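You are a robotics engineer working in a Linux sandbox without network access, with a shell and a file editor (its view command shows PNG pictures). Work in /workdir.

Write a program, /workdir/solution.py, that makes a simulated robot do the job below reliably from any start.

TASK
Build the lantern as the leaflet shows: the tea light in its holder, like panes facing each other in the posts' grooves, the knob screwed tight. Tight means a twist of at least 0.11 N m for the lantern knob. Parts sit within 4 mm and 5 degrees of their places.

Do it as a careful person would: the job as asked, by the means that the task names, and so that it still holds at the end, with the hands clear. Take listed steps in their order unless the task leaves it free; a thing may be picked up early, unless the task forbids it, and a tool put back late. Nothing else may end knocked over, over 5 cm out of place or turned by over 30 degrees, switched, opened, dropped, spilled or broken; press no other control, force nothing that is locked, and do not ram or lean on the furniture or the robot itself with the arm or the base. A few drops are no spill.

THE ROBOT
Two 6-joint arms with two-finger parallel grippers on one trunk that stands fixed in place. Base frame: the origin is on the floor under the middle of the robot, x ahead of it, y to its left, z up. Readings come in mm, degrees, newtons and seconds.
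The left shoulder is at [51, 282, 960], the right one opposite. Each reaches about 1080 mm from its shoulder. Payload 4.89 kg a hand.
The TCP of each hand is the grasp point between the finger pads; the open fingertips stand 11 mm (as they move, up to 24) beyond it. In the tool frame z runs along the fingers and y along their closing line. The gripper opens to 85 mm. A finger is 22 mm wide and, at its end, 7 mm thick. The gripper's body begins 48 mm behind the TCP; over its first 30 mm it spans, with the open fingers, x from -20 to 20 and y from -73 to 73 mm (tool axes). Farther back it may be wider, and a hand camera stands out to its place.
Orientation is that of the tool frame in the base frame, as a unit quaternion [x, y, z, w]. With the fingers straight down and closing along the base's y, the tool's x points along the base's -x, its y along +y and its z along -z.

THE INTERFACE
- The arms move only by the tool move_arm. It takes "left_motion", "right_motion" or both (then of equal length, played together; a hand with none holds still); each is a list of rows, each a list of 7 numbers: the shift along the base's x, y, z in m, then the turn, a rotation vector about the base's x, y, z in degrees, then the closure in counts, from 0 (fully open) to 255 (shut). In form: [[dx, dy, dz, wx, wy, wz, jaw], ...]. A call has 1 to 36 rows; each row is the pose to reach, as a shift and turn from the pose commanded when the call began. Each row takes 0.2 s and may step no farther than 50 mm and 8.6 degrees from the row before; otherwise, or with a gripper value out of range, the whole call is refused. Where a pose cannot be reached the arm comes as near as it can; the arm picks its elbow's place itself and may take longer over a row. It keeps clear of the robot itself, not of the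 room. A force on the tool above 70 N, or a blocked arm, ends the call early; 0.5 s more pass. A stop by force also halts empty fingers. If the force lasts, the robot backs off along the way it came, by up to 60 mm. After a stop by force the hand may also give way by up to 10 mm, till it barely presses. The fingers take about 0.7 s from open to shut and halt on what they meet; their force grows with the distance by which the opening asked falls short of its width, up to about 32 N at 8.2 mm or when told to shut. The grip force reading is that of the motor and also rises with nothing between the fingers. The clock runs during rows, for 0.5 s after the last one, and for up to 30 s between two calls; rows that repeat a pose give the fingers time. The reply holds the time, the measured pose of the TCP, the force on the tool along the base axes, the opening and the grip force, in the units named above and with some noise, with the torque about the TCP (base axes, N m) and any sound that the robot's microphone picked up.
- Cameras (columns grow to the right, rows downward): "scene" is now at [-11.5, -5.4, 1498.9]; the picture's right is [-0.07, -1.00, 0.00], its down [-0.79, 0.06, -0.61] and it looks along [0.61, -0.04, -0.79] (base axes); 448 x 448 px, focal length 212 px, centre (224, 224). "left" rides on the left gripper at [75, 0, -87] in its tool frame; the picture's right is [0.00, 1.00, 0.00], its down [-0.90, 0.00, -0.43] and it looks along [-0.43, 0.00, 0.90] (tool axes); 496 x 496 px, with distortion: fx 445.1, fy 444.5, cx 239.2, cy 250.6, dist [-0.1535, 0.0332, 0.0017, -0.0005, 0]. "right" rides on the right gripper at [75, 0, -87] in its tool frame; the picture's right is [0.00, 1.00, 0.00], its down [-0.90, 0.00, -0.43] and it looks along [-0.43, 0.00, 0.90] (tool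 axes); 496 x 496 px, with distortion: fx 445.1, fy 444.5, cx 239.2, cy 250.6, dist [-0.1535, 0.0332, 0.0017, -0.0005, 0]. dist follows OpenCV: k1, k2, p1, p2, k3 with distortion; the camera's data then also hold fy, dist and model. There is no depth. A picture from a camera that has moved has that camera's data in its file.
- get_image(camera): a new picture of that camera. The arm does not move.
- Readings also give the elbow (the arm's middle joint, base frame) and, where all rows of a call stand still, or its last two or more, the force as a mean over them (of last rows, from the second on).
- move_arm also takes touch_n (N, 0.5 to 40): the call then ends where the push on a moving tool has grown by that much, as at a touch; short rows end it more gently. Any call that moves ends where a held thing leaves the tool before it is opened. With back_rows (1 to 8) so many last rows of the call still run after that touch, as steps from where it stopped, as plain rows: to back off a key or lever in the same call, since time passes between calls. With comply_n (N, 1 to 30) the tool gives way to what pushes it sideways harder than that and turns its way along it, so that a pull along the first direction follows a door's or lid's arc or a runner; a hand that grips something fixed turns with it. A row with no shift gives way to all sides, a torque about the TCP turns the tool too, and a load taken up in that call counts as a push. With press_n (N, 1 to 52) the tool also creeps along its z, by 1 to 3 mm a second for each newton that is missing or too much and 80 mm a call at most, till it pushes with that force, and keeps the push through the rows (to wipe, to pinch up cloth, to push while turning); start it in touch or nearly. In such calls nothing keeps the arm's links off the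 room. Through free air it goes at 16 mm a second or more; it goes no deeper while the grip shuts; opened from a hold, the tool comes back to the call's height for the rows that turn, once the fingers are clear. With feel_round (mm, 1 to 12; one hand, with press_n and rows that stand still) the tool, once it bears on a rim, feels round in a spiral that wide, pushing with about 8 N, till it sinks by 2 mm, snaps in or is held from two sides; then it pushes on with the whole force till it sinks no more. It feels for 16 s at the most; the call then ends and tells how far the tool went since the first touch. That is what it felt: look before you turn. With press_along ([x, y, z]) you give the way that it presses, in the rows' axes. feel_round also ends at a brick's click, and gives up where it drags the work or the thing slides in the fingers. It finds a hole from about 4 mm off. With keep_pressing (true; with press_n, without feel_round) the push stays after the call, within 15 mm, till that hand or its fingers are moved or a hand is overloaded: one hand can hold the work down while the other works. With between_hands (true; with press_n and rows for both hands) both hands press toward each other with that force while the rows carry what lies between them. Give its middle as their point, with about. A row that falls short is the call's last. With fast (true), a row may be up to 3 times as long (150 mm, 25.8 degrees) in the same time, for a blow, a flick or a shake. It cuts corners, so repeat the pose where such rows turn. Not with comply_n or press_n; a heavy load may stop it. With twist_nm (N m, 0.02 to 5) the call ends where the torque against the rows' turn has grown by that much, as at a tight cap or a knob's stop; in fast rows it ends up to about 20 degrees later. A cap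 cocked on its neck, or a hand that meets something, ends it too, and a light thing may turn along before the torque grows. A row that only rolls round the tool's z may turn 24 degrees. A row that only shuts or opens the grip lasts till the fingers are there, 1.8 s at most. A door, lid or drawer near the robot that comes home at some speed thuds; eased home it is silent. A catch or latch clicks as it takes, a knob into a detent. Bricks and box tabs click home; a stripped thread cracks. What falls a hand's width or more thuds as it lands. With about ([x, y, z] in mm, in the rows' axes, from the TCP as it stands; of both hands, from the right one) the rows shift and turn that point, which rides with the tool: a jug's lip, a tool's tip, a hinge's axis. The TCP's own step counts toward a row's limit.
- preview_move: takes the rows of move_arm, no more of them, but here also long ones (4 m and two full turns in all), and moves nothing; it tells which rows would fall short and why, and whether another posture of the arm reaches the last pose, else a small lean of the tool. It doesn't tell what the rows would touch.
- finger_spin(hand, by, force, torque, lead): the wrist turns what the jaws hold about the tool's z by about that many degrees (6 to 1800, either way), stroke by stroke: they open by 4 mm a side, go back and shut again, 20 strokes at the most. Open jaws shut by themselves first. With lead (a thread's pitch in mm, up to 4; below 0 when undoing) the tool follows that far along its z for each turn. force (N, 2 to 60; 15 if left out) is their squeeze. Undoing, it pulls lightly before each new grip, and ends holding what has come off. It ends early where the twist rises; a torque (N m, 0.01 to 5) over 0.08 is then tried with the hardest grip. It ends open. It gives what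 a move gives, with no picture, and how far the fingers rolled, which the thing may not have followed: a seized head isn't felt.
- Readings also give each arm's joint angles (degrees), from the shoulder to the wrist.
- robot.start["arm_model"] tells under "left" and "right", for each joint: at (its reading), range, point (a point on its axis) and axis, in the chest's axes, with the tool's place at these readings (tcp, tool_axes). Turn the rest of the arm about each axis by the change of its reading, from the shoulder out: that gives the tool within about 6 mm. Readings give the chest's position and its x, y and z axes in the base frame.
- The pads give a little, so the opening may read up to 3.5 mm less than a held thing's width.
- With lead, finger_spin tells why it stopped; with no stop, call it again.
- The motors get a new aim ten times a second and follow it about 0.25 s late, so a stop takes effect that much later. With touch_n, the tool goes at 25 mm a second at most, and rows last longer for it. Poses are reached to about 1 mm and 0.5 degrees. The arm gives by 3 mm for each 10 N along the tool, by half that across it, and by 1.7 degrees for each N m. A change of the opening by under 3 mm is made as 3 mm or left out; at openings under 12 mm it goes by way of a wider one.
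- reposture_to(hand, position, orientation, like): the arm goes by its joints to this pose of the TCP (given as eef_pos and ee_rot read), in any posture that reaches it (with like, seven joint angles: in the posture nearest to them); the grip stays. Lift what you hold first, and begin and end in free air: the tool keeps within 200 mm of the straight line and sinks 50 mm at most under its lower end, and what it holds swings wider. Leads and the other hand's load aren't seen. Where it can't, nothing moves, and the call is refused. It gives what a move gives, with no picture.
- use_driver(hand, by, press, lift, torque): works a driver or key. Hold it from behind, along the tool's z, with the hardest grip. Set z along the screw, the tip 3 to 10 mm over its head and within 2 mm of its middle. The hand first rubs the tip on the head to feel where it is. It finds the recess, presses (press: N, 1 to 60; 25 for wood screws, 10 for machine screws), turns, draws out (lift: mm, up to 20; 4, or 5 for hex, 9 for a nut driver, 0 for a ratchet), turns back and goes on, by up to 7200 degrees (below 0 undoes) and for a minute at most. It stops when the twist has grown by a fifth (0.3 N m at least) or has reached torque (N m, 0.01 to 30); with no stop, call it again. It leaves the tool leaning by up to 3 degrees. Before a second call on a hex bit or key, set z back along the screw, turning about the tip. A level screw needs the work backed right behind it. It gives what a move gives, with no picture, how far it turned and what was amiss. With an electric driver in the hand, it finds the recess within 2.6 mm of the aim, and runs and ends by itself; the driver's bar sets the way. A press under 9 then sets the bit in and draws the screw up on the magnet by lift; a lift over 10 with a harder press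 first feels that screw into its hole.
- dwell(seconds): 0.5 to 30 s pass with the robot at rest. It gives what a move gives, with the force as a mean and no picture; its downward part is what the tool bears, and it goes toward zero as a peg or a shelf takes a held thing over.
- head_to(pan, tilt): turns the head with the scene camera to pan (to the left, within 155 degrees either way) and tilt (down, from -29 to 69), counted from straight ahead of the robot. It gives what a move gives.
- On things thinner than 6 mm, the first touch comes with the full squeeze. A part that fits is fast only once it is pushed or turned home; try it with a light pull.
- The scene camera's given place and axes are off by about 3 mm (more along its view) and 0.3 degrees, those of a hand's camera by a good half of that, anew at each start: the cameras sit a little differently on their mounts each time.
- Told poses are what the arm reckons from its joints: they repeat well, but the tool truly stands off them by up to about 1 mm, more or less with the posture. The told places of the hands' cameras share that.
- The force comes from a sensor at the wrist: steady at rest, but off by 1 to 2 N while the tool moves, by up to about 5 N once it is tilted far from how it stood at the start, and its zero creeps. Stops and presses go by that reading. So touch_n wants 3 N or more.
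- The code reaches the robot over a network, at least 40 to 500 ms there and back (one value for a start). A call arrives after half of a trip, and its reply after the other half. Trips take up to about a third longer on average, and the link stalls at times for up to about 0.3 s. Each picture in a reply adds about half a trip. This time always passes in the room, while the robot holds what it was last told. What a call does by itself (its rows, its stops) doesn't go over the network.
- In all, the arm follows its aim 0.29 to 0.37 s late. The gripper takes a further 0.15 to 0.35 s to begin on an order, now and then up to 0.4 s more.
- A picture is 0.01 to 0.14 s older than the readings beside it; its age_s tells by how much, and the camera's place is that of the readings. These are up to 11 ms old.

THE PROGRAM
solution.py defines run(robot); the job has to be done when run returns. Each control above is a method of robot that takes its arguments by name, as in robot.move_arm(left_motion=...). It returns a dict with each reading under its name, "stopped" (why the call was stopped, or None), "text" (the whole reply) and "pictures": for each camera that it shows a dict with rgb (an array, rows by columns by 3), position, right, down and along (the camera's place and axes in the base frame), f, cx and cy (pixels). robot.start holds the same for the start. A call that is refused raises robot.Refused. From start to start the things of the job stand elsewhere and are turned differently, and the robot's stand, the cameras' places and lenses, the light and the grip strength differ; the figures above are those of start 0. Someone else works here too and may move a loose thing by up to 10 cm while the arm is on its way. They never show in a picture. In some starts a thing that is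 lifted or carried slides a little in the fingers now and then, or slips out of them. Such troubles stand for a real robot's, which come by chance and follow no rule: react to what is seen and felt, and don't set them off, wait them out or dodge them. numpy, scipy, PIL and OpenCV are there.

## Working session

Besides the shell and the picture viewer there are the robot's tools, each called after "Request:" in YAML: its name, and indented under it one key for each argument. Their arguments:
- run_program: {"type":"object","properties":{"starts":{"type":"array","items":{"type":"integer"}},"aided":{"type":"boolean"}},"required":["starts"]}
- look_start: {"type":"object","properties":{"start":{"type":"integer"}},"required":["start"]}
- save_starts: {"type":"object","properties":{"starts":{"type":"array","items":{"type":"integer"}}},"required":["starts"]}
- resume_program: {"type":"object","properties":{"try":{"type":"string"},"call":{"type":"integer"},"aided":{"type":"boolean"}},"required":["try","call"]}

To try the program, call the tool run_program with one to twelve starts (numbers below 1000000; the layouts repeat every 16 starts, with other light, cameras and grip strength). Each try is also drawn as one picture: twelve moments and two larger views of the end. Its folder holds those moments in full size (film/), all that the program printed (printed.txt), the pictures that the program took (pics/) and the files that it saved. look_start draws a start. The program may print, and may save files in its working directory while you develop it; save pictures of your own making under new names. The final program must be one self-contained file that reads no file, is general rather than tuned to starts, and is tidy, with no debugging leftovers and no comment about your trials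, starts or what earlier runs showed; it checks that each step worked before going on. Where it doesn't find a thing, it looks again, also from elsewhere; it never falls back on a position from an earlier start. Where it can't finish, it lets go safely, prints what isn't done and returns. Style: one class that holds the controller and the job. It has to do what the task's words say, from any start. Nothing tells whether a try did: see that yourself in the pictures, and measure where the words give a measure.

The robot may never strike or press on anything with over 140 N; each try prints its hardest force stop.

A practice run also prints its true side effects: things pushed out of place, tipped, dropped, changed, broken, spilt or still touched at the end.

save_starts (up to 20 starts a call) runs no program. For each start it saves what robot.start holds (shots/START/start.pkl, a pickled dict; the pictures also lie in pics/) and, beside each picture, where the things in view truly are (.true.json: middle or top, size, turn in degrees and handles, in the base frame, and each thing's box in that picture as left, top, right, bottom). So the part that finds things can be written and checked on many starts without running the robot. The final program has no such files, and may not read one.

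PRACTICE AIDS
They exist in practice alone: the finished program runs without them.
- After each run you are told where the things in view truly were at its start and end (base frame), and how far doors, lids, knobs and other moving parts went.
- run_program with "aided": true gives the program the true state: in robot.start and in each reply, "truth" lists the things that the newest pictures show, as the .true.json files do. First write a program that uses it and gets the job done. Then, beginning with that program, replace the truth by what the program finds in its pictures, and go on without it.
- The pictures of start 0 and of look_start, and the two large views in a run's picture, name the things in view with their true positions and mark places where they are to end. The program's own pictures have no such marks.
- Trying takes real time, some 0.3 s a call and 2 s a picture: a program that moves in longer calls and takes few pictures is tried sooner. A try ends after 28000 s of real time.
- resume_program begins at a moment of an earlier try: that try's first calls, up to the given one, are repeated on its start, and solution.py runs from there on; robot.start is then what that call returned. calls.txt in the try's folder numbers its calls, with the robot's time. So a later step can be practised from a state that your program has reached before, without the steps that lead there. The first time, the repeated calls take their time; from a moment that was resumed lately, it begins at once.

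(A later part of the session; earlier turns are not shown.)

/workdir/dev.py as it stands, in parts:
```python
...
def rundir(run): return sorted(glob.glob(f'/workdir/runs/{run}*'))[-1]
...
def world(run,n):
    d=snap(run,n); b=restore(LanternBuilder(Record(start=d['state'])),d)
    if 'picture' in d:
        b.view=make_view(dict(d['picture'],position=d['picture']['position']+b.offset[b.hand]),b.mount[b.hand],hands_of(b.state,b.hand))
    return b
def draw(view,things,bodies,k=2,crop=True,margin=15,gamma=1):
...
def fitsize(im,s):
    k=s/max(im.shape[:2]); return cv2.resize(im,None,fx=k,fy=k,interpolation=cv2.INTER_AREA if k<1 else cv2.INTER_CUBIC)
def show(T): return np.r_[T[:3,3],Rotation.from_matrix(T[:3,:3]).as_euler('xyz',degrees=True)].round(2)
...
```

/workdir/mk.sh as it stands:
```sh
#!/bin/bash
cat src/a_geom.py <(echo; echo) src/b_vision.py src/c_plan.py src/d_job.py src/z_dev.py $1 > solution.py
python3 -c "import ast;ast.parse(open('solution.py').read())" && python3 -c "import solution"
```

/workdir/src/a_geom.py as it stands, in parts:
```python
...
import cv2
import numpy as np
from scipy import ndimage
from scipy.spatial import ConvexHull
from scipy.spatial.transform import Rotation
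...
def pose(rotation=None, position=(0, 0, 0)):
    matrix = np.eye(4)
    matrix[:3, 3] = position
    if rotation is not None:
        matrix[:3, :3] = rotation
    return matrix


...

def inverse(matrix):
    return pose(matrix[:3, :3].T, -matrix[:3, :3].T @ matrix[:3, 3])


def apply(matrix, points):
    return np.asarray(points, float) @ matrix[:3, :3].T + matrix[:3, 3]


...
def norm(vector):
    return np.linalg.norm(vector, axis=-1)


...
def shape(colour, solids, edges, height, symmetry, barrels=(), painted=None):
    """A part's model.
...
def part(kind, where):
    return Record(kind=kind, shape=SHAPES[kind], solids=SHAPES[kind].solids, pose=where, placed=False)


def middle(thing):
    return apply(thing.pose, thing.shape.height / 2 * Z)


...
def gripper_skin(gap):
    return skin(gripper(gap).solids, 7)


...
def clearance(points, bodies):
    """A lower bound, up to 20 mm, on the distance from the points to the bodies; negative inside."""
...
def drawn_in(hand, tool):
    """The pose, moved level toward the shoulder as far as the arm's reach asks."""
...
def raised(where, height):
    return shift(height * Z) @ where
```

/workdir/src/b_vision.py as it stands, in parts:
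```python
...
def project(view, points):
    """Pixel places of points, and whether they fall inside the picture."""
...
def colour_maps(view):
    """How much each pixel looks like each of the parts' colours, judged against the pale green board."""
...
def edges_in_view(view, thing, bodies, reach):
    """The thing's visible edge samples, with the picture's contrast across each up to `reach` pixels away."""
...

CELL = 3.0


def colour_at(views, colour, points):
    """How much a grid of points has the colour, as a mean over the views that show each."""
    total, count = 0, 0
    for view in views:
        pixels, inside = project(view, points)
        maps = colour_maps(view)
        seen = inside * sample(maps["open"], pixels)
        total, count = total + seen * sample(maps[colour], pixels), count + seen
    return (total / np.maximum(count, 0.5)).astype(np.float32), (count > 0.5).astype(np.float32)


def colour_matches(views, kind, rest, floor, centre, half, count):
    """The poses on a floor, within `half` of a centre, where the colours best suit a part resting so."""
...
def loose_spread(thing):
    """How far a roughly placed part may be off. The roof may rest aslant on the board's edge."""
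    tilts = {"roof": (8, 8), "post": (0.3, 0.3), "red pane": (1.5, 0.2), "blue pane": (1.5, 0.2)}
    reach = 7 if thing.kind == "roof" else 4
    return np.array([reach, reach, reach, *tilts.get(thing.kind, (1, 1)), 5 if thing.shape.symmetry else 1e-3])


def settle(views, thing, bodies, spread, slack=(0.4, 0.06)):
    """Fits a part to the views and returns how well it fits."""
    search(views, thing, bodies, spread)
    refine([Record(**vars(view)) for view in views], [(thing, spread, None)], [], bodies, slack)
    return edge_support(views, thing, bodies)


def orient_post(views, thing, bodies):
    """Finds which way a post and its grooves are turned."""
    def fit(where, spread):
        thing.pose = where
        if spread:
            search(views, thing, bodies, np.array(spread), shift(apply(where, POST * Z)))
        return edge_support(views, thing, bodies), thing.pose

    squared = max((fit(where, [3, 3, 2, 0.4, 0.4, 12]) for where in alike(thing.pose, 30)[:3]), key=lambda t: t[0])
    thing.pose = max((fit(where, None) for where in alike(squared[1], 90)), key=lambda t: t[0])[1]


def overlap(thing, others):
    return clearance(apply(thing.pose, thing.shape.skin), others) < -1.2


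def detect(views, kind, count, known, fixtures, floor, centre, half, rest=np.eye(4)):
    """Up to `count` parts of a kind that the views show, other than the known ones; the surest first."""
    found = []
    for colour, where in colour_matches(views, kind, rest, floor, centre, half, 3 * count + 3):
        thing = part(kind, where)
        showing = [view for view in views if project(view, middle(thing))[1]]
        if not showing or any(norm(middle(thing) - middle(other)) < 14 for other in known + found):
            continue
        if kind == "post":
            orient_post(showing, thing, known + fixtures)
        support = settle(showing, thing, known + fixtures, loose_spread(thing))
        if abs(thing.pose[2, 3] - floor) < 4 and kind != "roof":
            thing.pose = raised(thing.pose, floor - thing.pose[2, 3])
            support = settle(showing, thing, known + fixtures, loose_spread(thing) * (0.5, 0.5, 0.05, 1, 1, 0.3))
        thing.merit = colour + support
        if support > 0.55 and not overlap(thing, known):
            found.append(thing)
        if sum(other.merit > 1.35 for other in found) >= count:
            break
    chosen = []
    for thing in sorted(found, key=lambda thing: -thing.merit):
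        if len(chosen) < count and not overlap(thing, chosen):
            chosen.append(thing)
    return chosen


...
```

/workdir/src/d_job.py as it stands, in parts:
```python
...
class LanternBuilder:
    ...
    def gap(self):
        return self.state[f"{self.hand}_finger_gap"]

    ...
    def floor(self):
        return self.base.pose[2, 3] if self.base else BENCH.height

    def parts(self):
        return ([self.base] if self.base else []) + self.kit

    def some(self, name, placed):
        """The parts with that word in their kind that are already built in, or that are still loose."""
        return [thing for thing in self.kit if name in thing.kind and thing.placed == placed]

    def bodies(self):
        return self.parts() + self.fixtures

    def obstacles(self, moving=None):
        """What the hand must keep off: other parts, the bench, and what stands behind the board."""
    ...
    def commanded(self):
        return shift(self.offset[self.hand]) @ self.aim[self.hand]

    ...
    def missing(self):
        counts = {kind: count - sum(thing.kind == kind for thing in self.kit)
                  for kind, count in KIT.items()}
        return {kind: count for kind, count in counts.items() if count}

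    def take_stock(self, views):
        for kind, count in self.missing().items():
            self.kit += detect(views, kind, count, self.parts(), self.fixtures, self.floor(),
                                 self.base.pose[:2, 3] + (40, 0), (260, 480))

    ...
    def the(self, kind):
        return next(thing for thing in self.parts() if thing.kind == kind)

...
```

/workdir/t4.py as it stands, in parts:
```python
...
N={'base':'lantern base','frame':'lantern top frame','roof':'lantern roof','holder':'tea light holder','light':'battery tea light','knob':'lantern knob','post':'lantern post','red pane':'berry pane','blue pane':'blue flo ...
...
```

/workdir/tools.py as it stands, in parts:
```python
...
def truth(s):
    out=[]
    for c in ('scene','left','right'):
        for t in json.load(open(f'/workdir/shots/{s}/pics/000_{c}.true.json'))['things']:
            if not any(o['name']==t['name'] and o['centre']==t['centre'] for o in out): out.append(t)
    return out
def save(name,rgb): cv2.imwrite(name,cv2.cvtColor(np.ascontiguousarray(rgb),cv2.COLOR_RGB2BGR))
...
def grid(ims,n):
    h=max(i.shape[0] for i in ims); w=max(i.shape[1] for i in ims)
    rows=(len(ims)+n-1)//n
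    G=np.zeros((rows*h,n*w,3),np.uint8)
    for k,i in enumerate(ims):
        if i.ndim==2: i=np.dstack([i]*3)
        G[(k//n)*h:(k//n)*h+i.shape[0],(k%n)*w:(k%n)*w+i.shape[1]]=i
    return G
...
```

View /workdir/tmp/a.png

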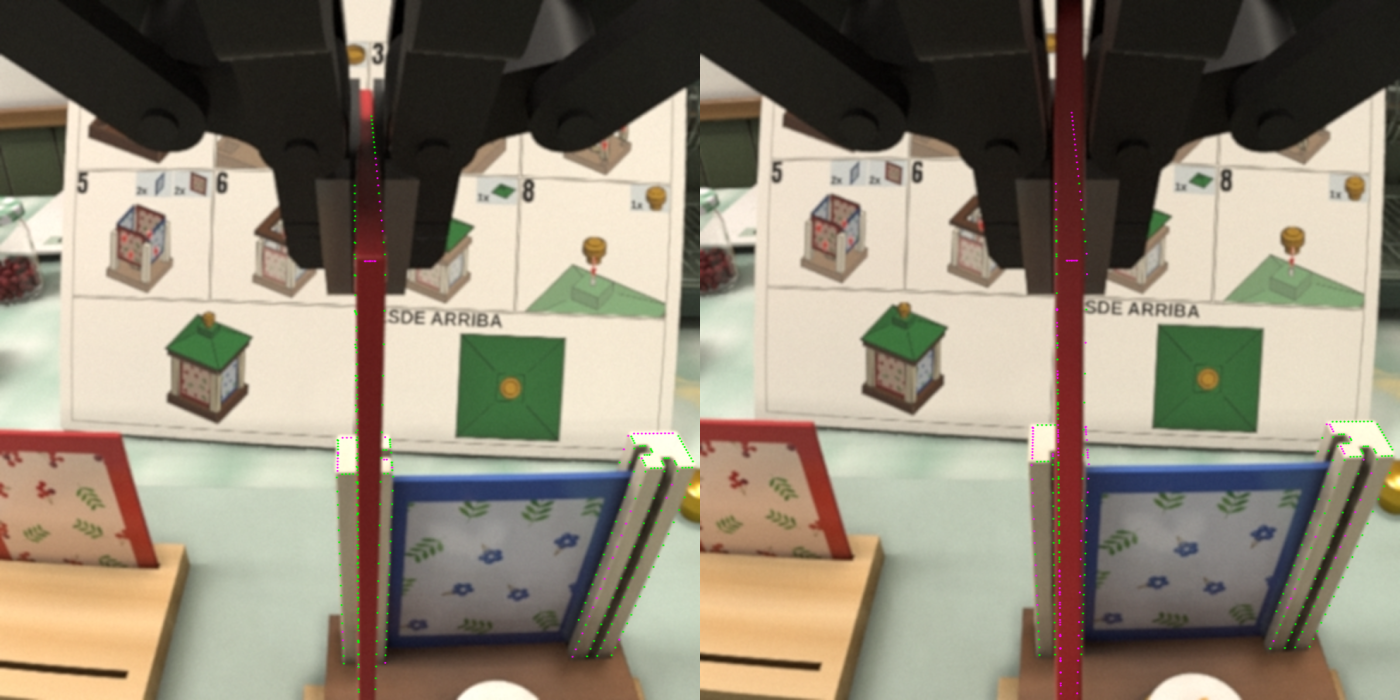

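```bash
cd /workdir && echo 55; sed -n '99,112p' runs/013_start55/printed.txt | cut -c1-150; echo 54; grep -v hover runs/013_start54/printed.txt | sed -n '/v44/,$p' | cut -c1-150 | head -22;  echo 52; grep -v hover runs/013_start52/printed.txt | sed -n '/plan frame/,$p' | cut -c1-150 | head -12; grep placed runs/013_start52/printed.txt | cut -c1-120; echo 53; grep -v hover runs/013_start53/printed.txt | sed -n '/plan knob/,/TROUBLE/p' | cut -c1-150 
```

```text
55
[387] v55 sight blue pane 0.81 [ 0.44 -0.54  0.12 -0.13  0.11 -0.28]
[388] v56 sight blue pane 0.89 [-3.45 -0.67 -0.07  1.74 -0.03  0.33]
[393] v57 sight blue pane 0.85 [-0.35  0.04  0.02  0.38  0.   -0.33]
[395] v57 gap 2.9 [ 0.6 -0.1 -0.2] 18.1
[400] v58 grip 0.99 [ 0.42 -0.61  0.15  0.04  0.39 -0.07] foot [ 1.04 -0.69  0.07] offset [-0.29  0.24  0.06]
[400] v58 grip 0.99 [ 0.45 -0.61  0.11  0.05  0.39 -0.07] foot [ 1.06 -0.7   0.04] offset [-0.29  0.24  0.06]
[402] v59 grip 0.99 [-0.48 -0.21 -0.05  0.01  0.03  0.17] foot [-0.43 -0.19 -0.06] offset [ 0.01  0.18 -0.07]
[402] v59 grip 0.93 [ 1.38 -0.16 -2.28  0.    1.21  0.25] foot [ 3.29 -0.1  -2.55] offset [ 0.01  0.18 -0.07]
[404] v59 hover [-0.53 -0.19 -0.16] [0.07 0.14 0.27]
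[405] v59 hover [-0.23  0.81 -0.26] [0.07 0.14 0.27]
[406] v59 hover [-0.23  0.01 -0.06] [0.07 0.14 0.27]
[417] v59 tap [0. 0. 0.] height 5.0 [0.38 0.3 ] [0.2 0.1 0.5]
[422] v59 hover [ 0.02 -0.63 -0.13] [-0.42 -0.35  0.22]
[424] v59 hover [-0.02 -0.49 -0.04] [-0.34 -0.27  0.21]
54
52
[620] v78 plan frame right 13 [ 607.67 -201.56  793.86 -179.16   -0.42  179.81] [679.49   1.33 898.63   0.03   0.07  -0.08]
[633] v79 sight frame 0.93 [-0.37 -0.62 -0.38  0.16 -0.74 -0.01]
[636] v80 sight frame 0.9 [-0.44  0.13  0.23  0.5   0.24  0.09]
[641] v81 sight frame 0.94 [-0.21 -0.09  0.09  0.16  0.07 -0.01]
[644] v81 gap 28.1 [0.5 0.1 0.7] 32.8
[650] v82 grip 0.94 [ 0.17  0.52 -0.08  0.13 -0.29  0.25] foot [ 0.31  0.48 -0.2 ] offset [ 0.46 -0.01  0.05]
[650] v82 grip 0.94 [ 0.15  0.55  0.11  0.35 -0.29  0.26] foot [ 0.3   0.44 -0.21] offset [ 0.46 -0.01  0.05]
[652] v83 grip 0.94 [-0.21  0.41 -0.02 -0.02  0.57 -0.01] foot [-0.04  0.42  0.  ] offset [-0.02 -0.13  0.01]
[652] v83 grip 0.94 [-0.21  0.43  0.07 -0.    0.6  -0.01] foot [-0.05  0.43  0.08] offset [-0.02 -0.13  0.01]
[660] v83 tap [0. 0. 0.] height 3.8 [-0.41 -0.79] [0.7 0.1 2.2]
[672] v83 tap [0.9 0.  0. ] height 3.8 [ 0.89 -0.44] [ 0.2 -0.1  1.9]
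[680] v83 tap [0.45 0.78 0.  ] height 3.7 [0.89 0.72] [-0.3 -1.   1.2]
[174] v24 placed holder 0.94 [ 0.06  0.52 -0.05  0.18 -0.3   0.27]
[212] v30 placed light 0.82 [-0.71  0.   -0.1  -0.43 -0.09 -0.44]
[267] v36 placed post 0.9 [ 1.11  0.37  2.57 -0.03  0.34 -0.21]
[328] v42 placed post 0.86 [ 0.26 -0.3   1.83 -0.24 -0.08 -0.39]
[369] v48 placed post 0.93 [ 0.17 -0.97  1.22  0.03  0.03  0.26]
[409] v54 placed post 0.82 [-0.08 -0.38  1.47 -0.02 -0.41  1.19]
[464] v60 placed red pane 0.98 [-0.13  0.75 -0.35  0.21 -0.11 -0.34]
[518] v66 placed blue pane 0.99 [-0.52 -0.21 -0.09 -0.31  0.33 -0.34]
[567] v72 placed blue pane 0.88 [-0.28 -0.67  0.47 -0.47  0.01 -0.1 ]
[620] v78 placed red pane 0.99 [ 0.36 -0.3   0.2  -0.15  0.12 -0.2 ]
53
[588] v94 plan knob right 0 [ 860.92 -236.49  794.12  179.79    0.12 -180.  ] [681.71 -99.96 969.95  -0.06  -0.06  14.94]
[593] v95 sight knob 0.89 [ 0.15  0.72 -0.36  0.19  0.43  0.  ]
[594] v96 sight knob 0.76 [-0.25  0.02 -0.11 -0.21 -0.24  0.  ]
[598] v97 sight knob 0.7 [ 0.28  0.08 -0.09  0.01 -0.01  0.  ]
[600] v97 gap 27.9 [ 0.2 -0.1  0.8] 29.5
[606] v98 grip 0.89 [-0.87  0.84  1.   -0.1  -0.74 -0.1 ] foot [-1.22  0.89  1.  ] offset [ 0.01 -0.15  0.01]
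[606] v98 grip 0.92 [-1.52  0.71  1.93 -0.11 -0.59 -0.  ] foot [-1.8   0.76  1.93] offset [ 0.01 -0.15  0.01]
[607] v99 grip 0.92 [ 0.17 -0.15  0.86 -0.06  0.05  0.02] foot [ 0.2  -0.13  0.86] offset [ 0.48 -0.1  -0.18]
[607] v99 grip 0.9 [ 0.04 -0.18  1.04 -0.09  0.02 -0.27] foot [ 0.06 -0.13  1.04] offset [ 0.48 -0.1  -0.18]
[614] v99 tap [0. 0. 0.] height -0.2 [0.14 0.27] [-0.1  0.   1. ]
[617] v100 placed knob 0.88 [ 0.56 -0.11  0.05 -0.06 -0.25 -0.82]
[617] == mark set_knob calls 354 real 819
TROUBLE QH6154 Qhull precision error: Initial simplex is flat (facet 1 is coplanar with the interior point)
```

```bash
cd /workdir && python3 - <<'E'
from dev import *
ims=[]
for r,n in (('013_start52',83),('013_start52',84),('013_start55',59),('013_start55',60)):
    w=world(r,n); ims.append(fitsize(draw(w.view,[w.held]+w.some('post',True),w.bodies(),k=2,crop=False),560))
    print(show(w.held.pose))
save('tmp/a.png',grid(ims,2))
E
grep -v hover runs/013_start54/printed.txt | sed -n '/v42/,$p' | cut -c1-150 | head -16; ls runs/013_start52/film
```

```text
[679.35   1.3  917.8    0.21  -0.29  -0.14]
[680.48   0.35 913.11   0.58   0.05   0.11]
[828.67  -1.   917.9    0.15  -0.04  90.3 ]
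[830.45  -2.09 914.24  -0.14  -0.15  89.66]
[255] v42 sight post 0.62 [ 1.06 -0.44  0.06 -0.12 -0.27  0.57]
[260] v43 sight post 0.54 [-0.67  0.33  0.13  0.    0.03  0.47]
[267] v45 found again post 1.4681584711205344 [  -6.37  -54.11   -0.14    0.24   -0.08 -177.95]
[267] v45 plan post right 12 [ 703.67  164.35  891.97 -179.9     0.04  -89.68] [ 828.96 -150.74  774.74    0.12    0.08   89.9 ]
[274] v46 sight post 0.87 [-0.06 -0.25  0.11 -0.1  -0.01 -0.3 ]
[276] v47 sight post 0.9 [  0.19   0.18   0.03  -0.05  -0.07 359.51]
[281] v48 sight post 0.82 [-0.05 -0.3   0.03  0.   -0.07 -0.76]
[283] v48 gap 18.0 [ 0.2 -0.7  0.8] 32.6
[289] v49 grip 0.9 [ 0.66  0.27  0.23  0.24  0.03 -0.  ] foot [ 0.73 -0.2   0.23] offset [ 0.1  -0.11  0.5 ]
[289] v49 grip 0.91 [0.65 0.28 0.24 0.26 0.04 0.02] foot [ 0.73 -0.24  0.24] offset [ 0.1  -0.11  0.5 ]
[290] v50 grip 0.91 [-0.29 -0.05  0.03 -0.02  1.27 -0.07] foot [ 2.28 -0.01 -0.03] offset [-0.17  0.04  0.07]
[290] v50 grip 0.91 [-0.29 -0.07  0.03 -0.02  1.28  0.03] foot [ 2.28 -0.03 -0.03] offset [-0.17  0.04  0.07]
[296] v50 tap [0. 0. 0.] height 18.5 [-0.48  0.31] [ 0.1 -0.4  1.5]
[300] v50 tap [0.9 0.  0. ] height 18.6 [0.96 0.08] [-0.2 -0.8  0.5]
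[307] v50 tap [0.45 0.78 0.  ] height 18.4 [-0.04  1.33] [ 0.1 -0.7  0.8]
[315] v50 tap [-0.45  0.78  0.  ] height 17.8 [-1.18  0.42] [-0.2 -0.7  1.1]
00_0s.png
01_27s.png
02_71s.png
03_94s.png
04_139s.png
05_200s.png
06_251s.png
07_352s.png
08_436s.png
09_543s.png
10_752s.png
11_793s.png
```

View /workdir/tmp/a.png

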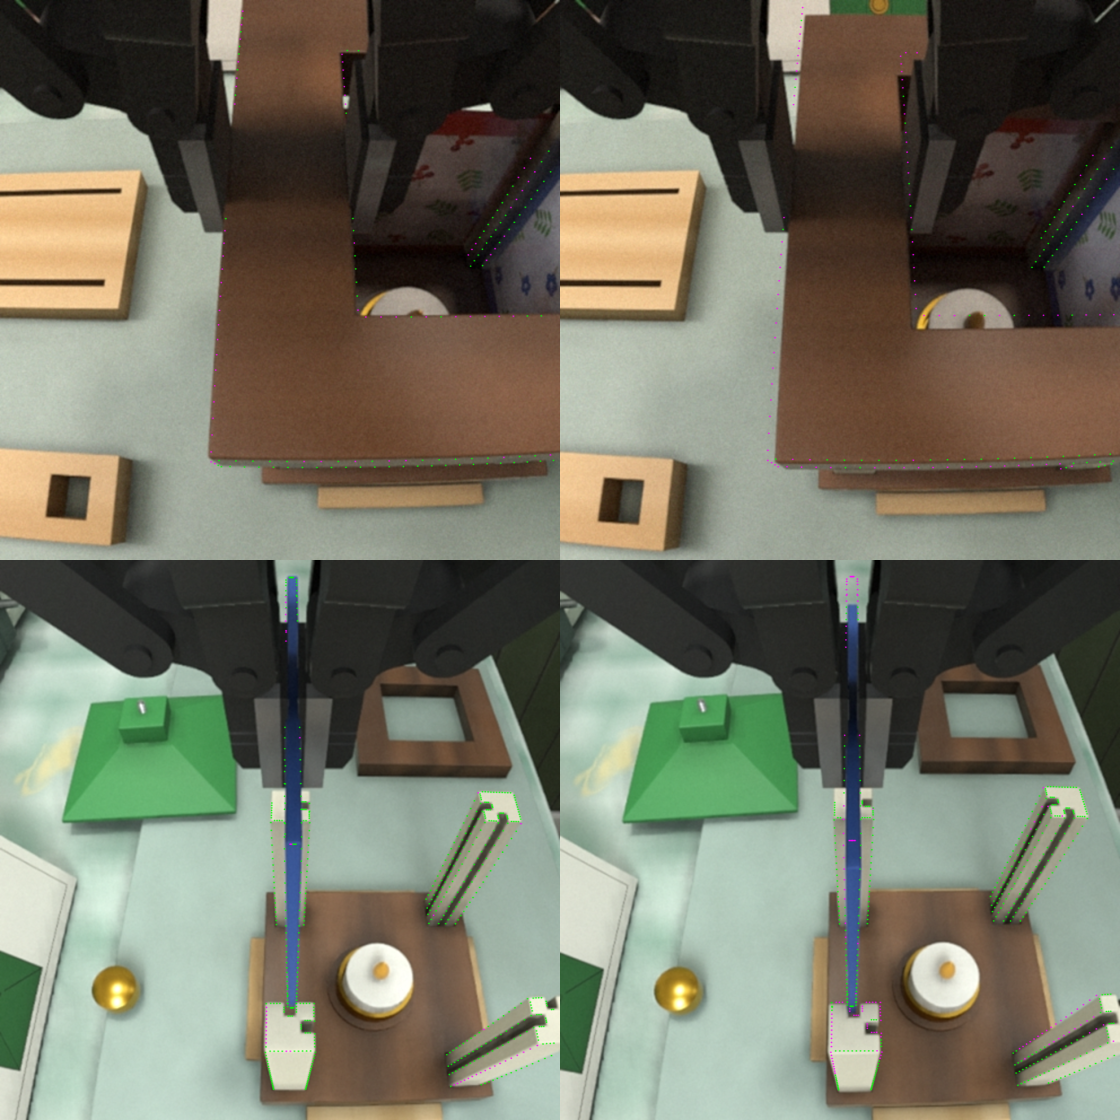

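```bash
cd /workdir && grep -E "plan post|sight post" runs/013_start54/printed.txt | cut -c1-130; python3 - <<'E'
from dev import *
ims=[]
for n in (42,43,52):
    w=world('013_start54',n); ims.append(fitsize(draw(w.view,w.some('post',False),w.bodies(),k=2,crop=False),520))
for n in ('survey',): 
    w=world('013_start54',n)
    for t in w.kit: print(t.kind,show(t.pose),getattr(t,'merit',0))
save('tmp/a.png',grid(ims,3))
E
```

```text
[186] v30 plan post right 12 [704.35 109.53 892.   179.99  -0.04 -89.6 ] [829.14 -50.74 774.6    0.08  -0.12 179.9 ]
[197] v31 sight post 0.97 [-0.37 -0.45  0.22  0.08  0.02 -0.8 ]
[198] v32 sight post 0.96 [-0.13  0.27 -0.01 -0.06  0.03  0.16]
[204] v33 sight post 0.93 [-0.18 -0.09  0.08 -0.11  0.02 -0.86]
[229] v36 plan post right 11 [ 533.07  317.87  891.96 -179.82    0.61 -156.85] [ 828.96 -150.74  774.74    0.12    0.08   89.9 ]
[235] v37 sight post 0.05 [ -5.01 -10.85  -0.05  -0.04  -0.07  -3.24]
[246] v40 plan post right 25 [ 711.61  217.12  891.68 -179.82    7.82  176.76] [ 828.96 -150.74  774.74    0.12    0.08   89.9 ]
[253] v41 sight post 0.68 [-4.53  2.38  0.2   0.02  0.27  0.96]
[255] v42 sight post 0.62 [ 1.06 -0.44  0.06 -0.12 -0.27  0.57]
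[260] v43 sight post 0.54 [-0.67  0.33  0.13  0.    0.03  0.47]
[267] v45 plan post right 12 [ 703.67  164.35  891.97 -179.9     0.04  -89.68] [ 828.96 -150.74  774.74    0.12    0.08   89.9 ]
[274] v46 sight post 0.87 [-0.06 -0.25  0.11 -0.1  -0.01 -0.3 ]
[276] v47 sight post 0.9 [  0.19   0.18   0.03  -0.05  -0.07 359.51]
[281] v48 sight post 0.82 [-0.05 -0.3   0.03  0.   -0.07 -0.76]
[371] v51 plan post left 8 [874.63 288.06 899.62 179.82   0.05  98.57] [729.14 -50.56 774.8   -0.12  -0.08 -90.1 ]
[381] v52 sight post 0.47 [ 4.84 -9.39 -0.03  0.43 -0.43 -6.43]
frame [ 705.89 -355.54  768.89   -0.56    0.31   -0.23] 0
roof [ 939.21 -422.82  769.16    2.99    3.73    9.35] 0
holder [ 714.59 -235.87  768.77   -0.61   -0.28    0.  ] 0
light [ 794.41 -235.43  768.72    0.29    0.2     0.  ] 0
knob [ 975.16 -246.96  759.37    0.07    0.62    0.  ] 0
red pane [811.57 233.68 768.68   2.76   0.31  89.8 ] 0
red pane [874.09  99.26 768.69   1.33   0.16  90.13] 0
blue pane [812.29  99.03 768.53   2.72   0.32  89.81] 0
blue pane [876.42 234.87 768.73  -0.15  -0.09  90.19] 0
post [704.32 109.43 768.8   -0.01  -0.04 -89.6 ] 0
post [704.73  54.18 768.75  -0.17  -0.08   1.32] 0
post [875.03 288.01 776.42   0.18  -0.05 -81.43] 0
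post [534.43 318.03 768.77  -0.61   0.18 113.15] 0
```

View /workdir/tmp/a.png

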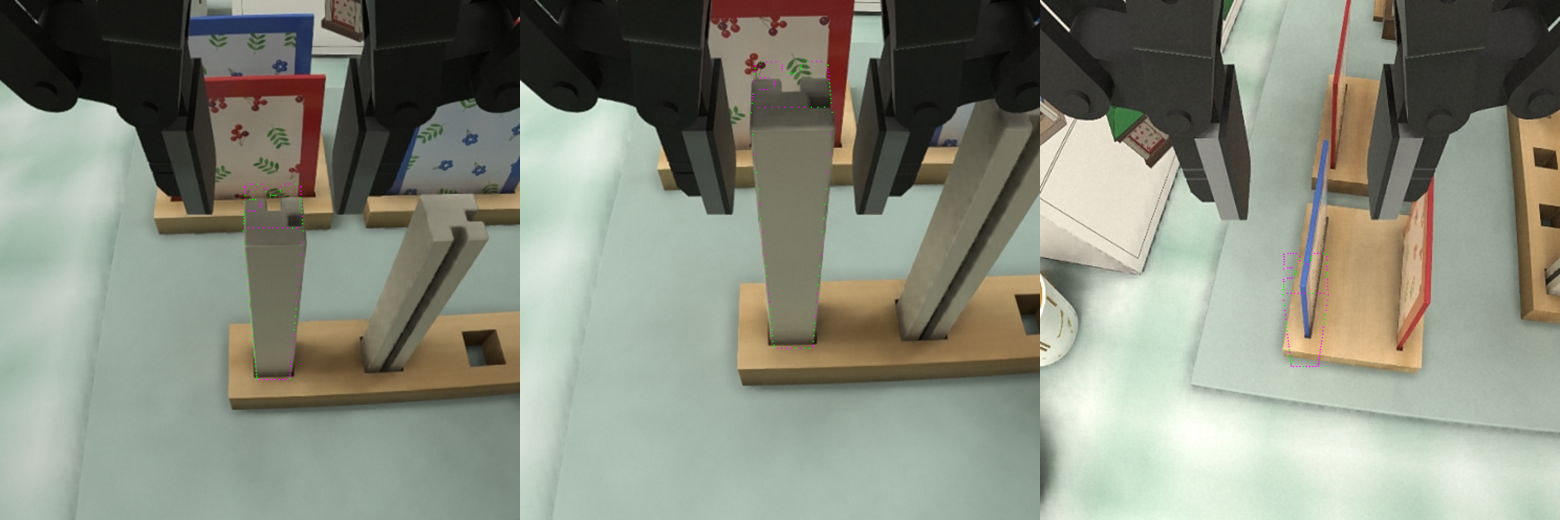

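```bash
cd /workdir && python3 - <<'E'
from dev import *
ims=[]
for n in (8,17,18):
    w=world('013_start54',n); ims.append(fitsize(draw(w.view,[],w.bodies(),k=1,crop=False),496))
for n in (8,17,18):
    w=world('013_start54',n); ims.append((colour_maps(w.view)['white'][::-1,::-1]*255).astype(np.uint8))
    print(show(w.view.camera))
save('tmp/a.png',grid(ims,3))
E
cat t4.py
```

```text
[ 528.07  -99.25 1220.92  149.6    -0.13   90.04]
[ 528.79   29.96 1221.91  149.33    0.24   90.22]
[ 528.89  190.36 1221.81  149.33    0.26   90.26]
from dev import *
import sys
N={'base':'lantern base','frame':'lantern top frame','roof':'lantern roof','holder':'tea light holder','light':'battery tea light','knob':'lantern knob','post':'lantern post','red pane':'berry pane','blue pane':'blue flower pane'}
def compare(b,s,tol=2.2):
    T=truth(s%16); out=[]
    for t in b.parts():
        tt=[x for x in T if x['name']==N[t.kind]]
        if not tt: continue
        m=apply(t.pose,[0,0,tt[0]['size'][2]/2])
        x=min(tt,key=lambda x:norm(m-x['centre'])); d=m-x['centre']
        sym=t.shape.symmetry
        dy=((show(t.pose)[5]-x['yaw']+sym/2)%sym-sym/2) if sym else 0
        me=getattr(t,'merit',9)
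        if norm(d)>tol or abs(dy)>2 or me<1.2: out.append(f'{t.kind} {d.round(1)} {dy:.0f} m{me:.2f}')
    return out
if __name__=='__main__':
  for run in sys.argv[2:]:
    s=int(rundir(run).split('start')[1])
    ws=[world(run,n) for n in range(1,len(glob.glob(rundir(run)+'/v*.pkl'))+1)]
    b=ws[-1]; b.kit=[]; b.fixtures=b.fixtures[:1]
    k=[i for i,w in enumerate(ws) if w.base is not None][0]
    views=[w.view for w in ws[k+6:k+9]+ws[k+15:k+17]]
    t0=time.time(); b.take_stock(views)
    print(s,round(time.time()-t0,1),b.missing(),compare(b,s,float(sys.argv[1])))
```

View /workdir/tmp/a.png

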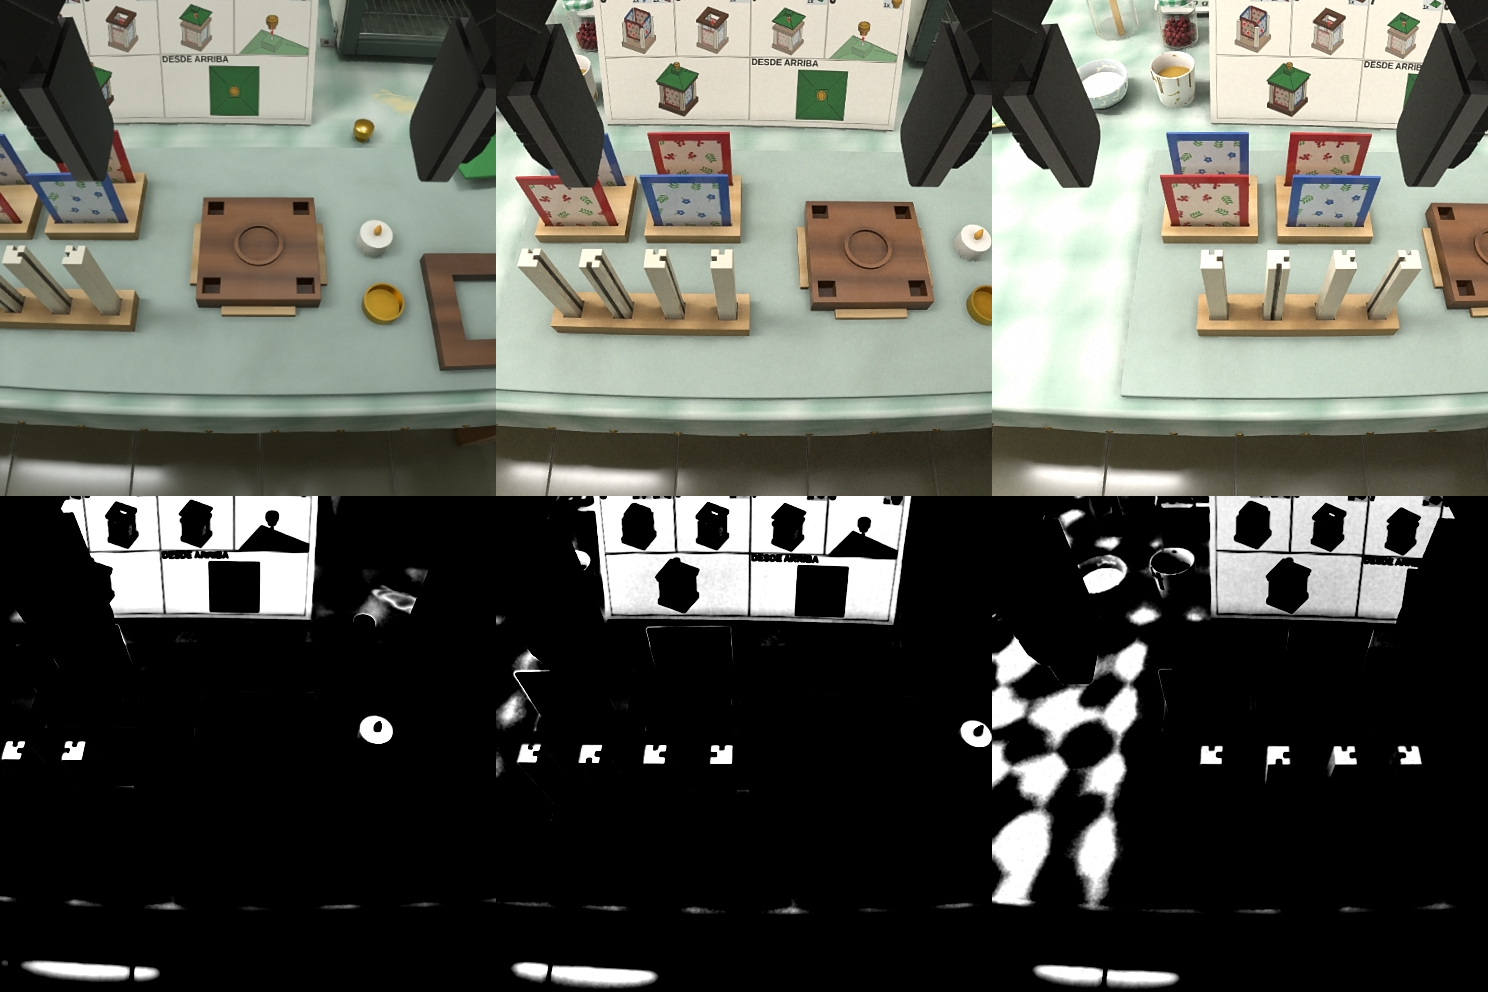

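```bash
cd /workdir && cat > t6.py <<'E'
from dev import *
import sys
def survey_views(run):
    ws=[]
    for n in range(1,30):
        w=world(run,n)
        if w.kit: break
        ws.append(w)
    k=[i for i,w in enumerate(ws) if w.base is not None][0]
    b=world(run,'survey'); 
    return b,[w.view for w in ws[k+6:k+9]+ws[k+15:]]
if __name__=='__main__':
    b,views=survey_views('013_start54'); print(len(views))
    known=[t for t in b.parts() if t.kind!='post']
    for colour,where in colour_matches(views,'post',np.eye(4),b.floor(),b.base.pose[:2,3]+(40,0),(260,480),15):
        t=part('post',where); showing=[v for v in views if project(v,middle(t))[1]]
        if not showing: print('unseen',colour); continue
        orient_post(showing,t,known); s=settle(showing,t,known,loose_spread(t))
        n=sum(len(f.points) for f in (edges_in_view(v,t,known,3) for v in showing) if f)
        print(round(colour,2),round(s,2),len(showing),n,show(t.pose))
E
python3 t6.py
```

```text
5
0.81 0.58 2 137 [875.03 288.01 776.42   0.18  -0.05 -81.43]
0.79 0.17 1 185 [747.24 403.31 767.17   0.01  -0.51 -47.12]
0.77 0.45 2 185 [1000.72  358.29  769.52    0.27    0.61  -73.46]
0.74 0.2 1 182 [670.76 298.47 764.2    0.48  -0.39  71.3 ]
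unseen 0.7010110402718569
0.69 0.09 1 127 [692.64 401.24 761.25  -0.62  -0.79  50.92]
0.66 0.47 1 78 [535.13 294.69 766.68  -0.24  -0.09  90.27]
0.64 0.27 1 182 [614.32 293.31 767.92   0.39   0.44  88.39]
0.64 0.22 1 185 [736.4  299.29 768.87   0.64  -0.35  29.3 ]
0.64 0.25 1 184 [619.35 297.48 765.39  -0.23  -0.04  56.85]
0.63 0.36 2 176 [813.85 292.33 766.56   0.13   0.06 -38.88]
0.63 0.88 3 495 [704.32 109.39 768.87   0.    -0.06 -89.61]
0.63 0.57 1 102 [534.15 316.88 771.91  -0.55   0.11 113.26]
0.63 0.36 2 281 [796.49 298.85 769.94   0.23   0.49 -69.73]
0.62 0.86 3 462 [704.76  54.28 768.81  -0.13  -0.11   1.24]
```

```bash
cd /workdir && ls runs | tr '\n' ' '; python3 - <<'E'
p='src/a_geom.py'; s=open(p).read()
s=s.replace('''def inverse(matrix):
    return pose(matrix[:3, :3].T, -matrix[:3, :3].T @ matrix[:3, 3])


''','')
s=s.replace("import numpy as np\n","import numpy as np\nfrom numpy.linalg import inv as inverse\n")
open(p,'w').write(s)
p='src/b_vision.py'; s=open(p).read()
s=s.replace('''    """How much a grid of points has the colour, as a mean over the views that show each."""''','''    """How much a grid of points has the colour in the views that show each; less where few do."""''')
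s=s.replace("(total / np.maximum(count, 0.5))","(1.3 * total / (count + 0.9))")
s=s.replace("centre, half, 3 * count + 3)","centre, half, 6 * count + 4)")
s=s.replace('''        thing.merit = colour + support
        if support > 0.55 and not overlap(thing, known):
            found.append(thing)
        if sum(other.merit > 1.35 for other in found) >= count:
''','''        thing.support, thing.merit = support, support + colour / 2
        if support > FAIR_FIT and not overlap(thing, known):
            found.append(thing)
        if sum(other.support > GOOD_FIT for other in found) >= count:
''')
s=s.replace("CELL = 3.0\n","CELL = 3.0\nFAIR_FIT, GOOD_FIT = 0.65, 0.8\n")
open(p,'w').write(s)
E
cat > t6.py <<'E'
from dev import *
from t4 import N
import sys
def survey_views(run):
    ws=[]
    for n in range(1,30):
        try: w=world(run,n)
        except FileNotFoundError: break
        if w.kit: break
        ws.append(w)
    k=[i for i,w in enumerate(ws) if w.base is not None][0]
    b=ws[-1]
    return b,[w.view for w in ws[k+6:k+9]+ws[k+15:]]
def compare(b,s,tol=2.2):
    T=truth(s%16); out=[]
    for t in b.parts():
        tt=[x for x in T if x['name']==N[t.kind]]
        if not tt: continue
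        m=apply(t.pose,[0,0,tt[0]['size'][2]/2])
        x=min(tt,key=lambda x:norm(m-x['centre'])); d=m-x['centre']
        sym=t.shape.symmetry
        dy=((show(t.pose)[5]-x['yaw']+sym/2)%sym-sym/2) if sym else 0
        me=getattr(t,'support',9)
        if norm(d)>tol or abs(dy)>2 or me<.75: out.append(f'{t.kind} {d.round(1)} {dy:.0f} s{me:.2f}')
    return out
if __name__=='__main__':
  for run in sys.argv[1:]:
    s=int(rundir(run).split('start')[1])
    b,views=survey_views(run); t0=time.time(); b.take_stock(views)
    print(s,round(time.time()-t0,1),b.missing(),compare(b,s,3.0))
E
ls -d runs/013* runs/00[67]* | xargs -n1 basename | xargs -P 2 -n1 python3 t6.py 2>&1 | cut -c1-220
```

```text
002_start0 003_start12 004_start16 004_start17 004_start18 004_start19 004_start20 004_start21 004_start22 004_start23 004_start24 004_start25 004_start26 004_start27 005_start28 006_start33 007_start33 008_start32 009_start32 010_start32 011_start32 012_start32 013_start48 013_start49 013_start50 013_start51 013_start52 013_start53 013_start54 013_start55 013_start56 013_start57 013_start58 013_start59 Traceback (most recent call last):
  File "/workdir/t6.py", line 29, in <module>
    b,views=survey_views(run); t0=time.time(); b.take_stock(views)
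            ~~~~~~~~~~~~^^^^^
  File "/workdir/t6.py", line 11, in survey_views
    k=[i for i,w in enumerate(ws) if w.base is not None][0]
      ~~~~~~~~~~~~~~~~~~~~~~~~~~~~~~~~~~~~~~~~~~~~~~~~~~^^^
IndexError: list index out of range
48 23.6 {} ['roof [-2.7  3.1 -1.9] -1 s0.65', 'red pane [ 3.   0.3 -0.3] 0 s0.81', 'red pane [ 4.5  0.2 -0.3] 0 s0.70', 'blue pane [ 3.5  0.1 -0.3] 0 s0.86']
33 27.4 {} ['red pane [ 0.4 -0.5  0. ] 1 s0.66', 'post [-3.1 -1.   4.3] -0 s0.82']
50 25.0 {} ['red pane [ 1.6 -0.5 -0. ] 1 s0.68', 'blue pane [3.3 0.2 0.1] 0 s0.82']
49 52.1 {'red pane': 1} ['holder [0.6 1.2 0.5] 0 s0.74', 'post [-3.7  1.3  6. ] 1 s0.80']
51 24.9 {} ['red pane [ 0.6 -0.5  0.2] -0 s0.69']
53 20.9 {} ['red pane [ 3.2  0.4 -1. ] 0 s0.78', 'red pane [ 2.7  0.3 -0.9] 0 s0.73', 'blue pane [ 3.5  0.  -0.9] 0 s0.86']
52 24.8 {} ['red pane [3.3 1.  0.2] 0 s0.74']
54 23.6 {'roof': 1} ['red pane [-0.7 -0.6  0.2] 0 s0.68']
55 25.5 {} ['red pane [ 0.8 -1.   0.6] 0 s0.69']
56 25.0 {} ['red pane [ 1.1 -1.   0.1] -0 s0.68']
57 25.5 {} ['roof [-7.1 -2.6 -1.2] 0 s0.67', 'red pane [ 3.2 -0.1  0.6] 0 s0.83', 'red pane [ 4.4 -0.1  0.6] -0 s0.77', 'blue pane [ 3.4 -0.3  0.7] 0 s0.86', 'blue pane [4.3 0.1 0.6] 0 s0.76']
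58 25.2 {} ['red pane [0.4 0.8 0.3] -0 s0.67', 'post [-1.3 -0.1  0.5] 2 s0.83']
59 33.0 {} ['red pane [0.7 0.9 0.5] 0 s0.74', 'red pane [0.1 0.7 0.5] 1 s0.69']
```

```bash
cd /workdir && python3 - <<'E'
p='src/b_vision.py'; s=open(p).read()
s=s.replace('''        thing.support, thing.merit = support, support + colour / 2
        if support > FAIR_FIT and not overlap(thing, known):
            found.append(thing)
        if sum(other.support > GOOD_FIT for other in found) >= count:
''','''        thing.merit = support + colour / 2
        if support > FAIR_FIT and thing.merit > 0.8 and not overlap(thing, known):
            found.append(thing)
            print(kind[:4],round(colour,2),round(support,2),end='; ')
        if sum(other.merit > 1.05 for other in found) >= count:
''')
s=s.replace("FAIR_FIT, GOOD_FIT = 0.65, 0.8\n","FAIR_FIT = 0.55\n")
s=s.replace('''    reach = 7 if thing.kind == "roof" else 4
    return np.array([reach, reach, reach, *tilts''','''    reach = 7 if thing.kind == "roof" else 4
    rise = 0.3 if thing.shape.height > 100 else reach
    return np.array([reach, reach, rise, *tilts''')
s=s.replace("[3, 3, 2, 0.4, 0.4, 12]","[3, 3, 0.3, 0.4, 0.4, 12]")
open(p,'w').write(s)
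E
sed -i "s/getattr(t,'support',9)/getattr(t,'merit',9)/; s/me<.75/me<.95/" t6.py
ls -d runs/013* runs/007* | xargs -n1 basename | xargs -P 2 -n1 python3 t6.py 2>&1 | cut -c1-420 | sed 's/compare//; s/ \[.*//'
```

```text
fram 0.87 0.93; roof 0.82 0.65; hold 0.91 0.85; ligh 0.87 0.86; knob 0.66 0.85; red  0.58 0.73; red  0.56 0.8; blue 0.63 0.86; blue 0.47 0.88; post 0.6 0.87; post 0.6 0.83; post 0.56 0.9; post 0.55 0.9; 48 25.1 {}
fram 0.87 0.96; roof 0.97 0.94; hold 0.89 0.86; ligh 0.84 0.86; knob 0.71 0.93; red  0.55 0.85; red  0.53 0.66; blue 0.65 0.86; blue 0.47 0.8; post 0.65 0.82; post 0.65 0.86; post 0.58 0.89; post 0.54 0.85; 33 37.4 {}
fram 0.88 0.96; roof 0.92 0.88; hold 0.89 0.83; ligh 0.85 0.87; knob 0.59 0.94; red  0.62 0.83; red  0.54 0.68; blue 0.7 0.87; blue 0.46 0.82; post 0.65 0.85; post 0.63 0.85; post 0.54 0.84; post 0.54 0.91; 50 37.3 {}
fram 0.86 0.93; roof 0.97 0.79; hold 0.88 0.74; ligh 0.82 0.83; knob 0.66 0.9; red  0.55 0.84; red  0.51 0.67; blue 0.64 0.83; blue 0.46 0.8; post 0.57 0.81; post 0.57 0.78; post 0.44 0.81; post 0.41 0.8; 49 73.5 {}
fram 0.88 0.96; roof 0.83 0.91; hold 0.6 0.81; ligh 0.87 0.9; knob 0.68 0.94; red  0.6 0.85; red  0.57 0.69; blue 0.7 0.9; blue 0.47 0.86; post 0.62 0.89; post 0.59 0.87; post 0.54 0.91; post 0.53 0.86; 51 29.0 {}
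fram 0.87 0.9; roof 0.83 0.87; hold 0.69 0.8; ligh 0.84 0.85; knob 0.65 0.87; red  0.62 0.74; red  0.53 0.79; blue 0.55 0.86; blue 0.45 0.79; post 0.63 0.86; post 0.59 0.86; post 0.56 0.86; post 0.55 0.89; 52 20.0 {}
fram 0.89 0.93; roof 0.93 0.96; hold 0.64 0.83; ligh 0.76 0.86; knob 0.63 0.83; red  0.62 0.76; red  0.56 0.78; blue 0.59 0.85; blue 0.43 0.8; post 0.57 0.83; post 0.56 0.88; post 0.46 0.84; post 0.45 0.86; 53 18.0 {}
fram 0.88 0.94; roof 0.72 0.61; hold 0.9 0.87; ligh 0.84 0.86; knob 0.61 0.94; red  0.61 0.87; red  0.56 0.67; blue 0.7 0.87; blue 0.48 0.87; post 0.62 0.86; post 0.62 0.88; post 0.53 0.89; post 0.52 0.87; 54 28.0 {}
fram 0.88 0.97; roof 0.87 0.88; hold 0.84 0.87; ligh 0.81 0.88; knob 0.71 0.94; red  0.62 0.85; red  0.54 0.7; blue 0.69 0.89; blue 0.47 0.87; post 0.61 0.81; post 0.58 0.86; post 0.57 0.85; post 0.55 0.9; 55 28.9 {}
fram 0.87 0.95; roof 0.83 0.67; hold 0.77 0.84; ligh 0.87 0.85; knob 0.72 0.9; red  0.63 0.76; red  0.57 0.85; blue 0.56 0.88; blue 0.47 0.75; post 0.59 0.86; post 0.58 0.89; post 0.57 0.84; post 0.56 0.89; 57 21.5 {}
fram 0.88 0.97; roof 0.86 0.94; hold 0.74 0.91; ligh 0.85 0.9; knob 0.68 0.96; red  0.61 0.86; red  0.57 0.68; blue 0.7 0.9; blue 0.48 0.83; post 0.62 0.88; post 0.62 0.88; post 0.55 0.91; post 0.54 0.89; 56 27.6 {}
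fram 0.88 0.96; roof 0.87 0.96; hold 0.63 0.84; ligh 0.81 0.87; knob 0.66 0.91; red  0.59 0.69; red  0.52 0.74; blue 0.61 0.84; blue 0.49 0.75; post 0.62 0.79; post 0.6 0.82; post 0.57 0.8; post 0.56 0.84; 59 29.5 {}
fram 0.87 0.97; roof 0.91 0.99; hold 0.9 0.86; ligh 0.75 0.93; knob 0.65 0.91; red  0.62 0.84; red  0.56 0.67; blue 0.68 0.88; blue 0.45 0.81; post 0.64 0.87; post 0.64 0.83; post 0.56 0.8; post 0.54 0.88; 58 33.9 {}
```

```bash
cd /workdir && python3 - <<'E'
p='src/b_vision.py'; s=open(p).read()
s=s.replace('''        if support > FAIR_FIT and thing.merit > 0.8 and not overlap(thing, known):
            found.append(thing)
            print(kind[:4],round(colour,2),round(support,2),end='; ')
        if sum(other.merit > 1.05 for other in found) >= count:
''','''        needed = 0.68 if thing.shape.colour == "white" else FAIR_FIT
        if support > needed and thing.merit > 0.85 and not overlap(thing, known):
            found.append(thing)
        if sum(other.merit > 1.0 for other in found) >= count:
''')
open(p,'w').write(s)
E
python3 - <<'E'
from dev import *
b=world('013_start51','end'); k=b.held
pts=np.vstack([gripper_skin(round(b.gap())),apply(b.grip,k.shape.skin)]); ob=b.obstacles(k); st=b.commanded()
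print(show(st), show(b.the('roof').pose))
for h in range(0,330,30):
    t=raised(st,h); d=drawn_in(b.hand,t)
    print(h, round(clearance(apply(t,pts),ob),1), [o.kind if hasattr(o,'kind') else 'x' for o in ob if clearance(apply(t,pts),[o])<8], (d-t)[:3,3], round(clearance(apply(d,pts),ob),1))
E
```

```text
[ 841.65 -130.11  837.19  180.     16.    -15.  ] [ 730.34 -149.9   908.52   -0.01   -0.1    89.81]
0 -3.1 ['post'] [0. 0. 0.] -3.1
30 -3.1 ['post'] [0. 0. 0.] -3.1
60 -3.1 ['post'] [0. 0. 0.] -3.1
90 -3.1 ['post'] [-8.22 -3.05  0.  ] -4.4
120 -3.1 ['post'] [-16.48  -6.11   0.  ] -5.5
150 -3.1 ['post'] [-27.04 -10.03   0.  ] -6.7
180 -3.0 ['post'] [-38.13 -14.14   0.  ] -6.8
210 -3.0 ['post'] [-50.48 -18.72   0.  ] -6.7
240 -3.0 ['post'] [-64.12 -23.78   0.  ] -8.2
270 -3.0 ['post'] [-80.07 -29.7    0.  ] -8.5
300 -3.0 ['post'] [-96.98 -35.97   0.  ] -8.2
```

```bash
cd /workdir && df -h . | tail -1; du -sh runs; ls runs/013_start56/pics | head -8; ls runs/013_start56/pics | wc -l; head -5 runs/013_start56/calls.txt | cut -c1-200; grep -n "get_image" runs/013_start56/calls.txt | head -3 | cut -c1-200; tail -3 runs/013_start56/calls.txt | cut -c1-250
```

```text
/dev/vda        252G  2.9G   79G   4% /
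1.4G	runs
000_left.json
000_left.png
000_right.json
000_right.png
000_scene.json
000_scene.png
005_right.json
005_right.png
62
1 2.5 s move_arm
2 4.8 s move_arm
3 8.8 s move_arm
4 8.8 s get_image
5 11.8 s move_arm
4:4 8.8 s get_image
6:6 11.9 s get_image
8:8 15.1 s get_image
82 181.1 s move_arm
83 182.7 s move_arm
84 182.7 s get_image
```

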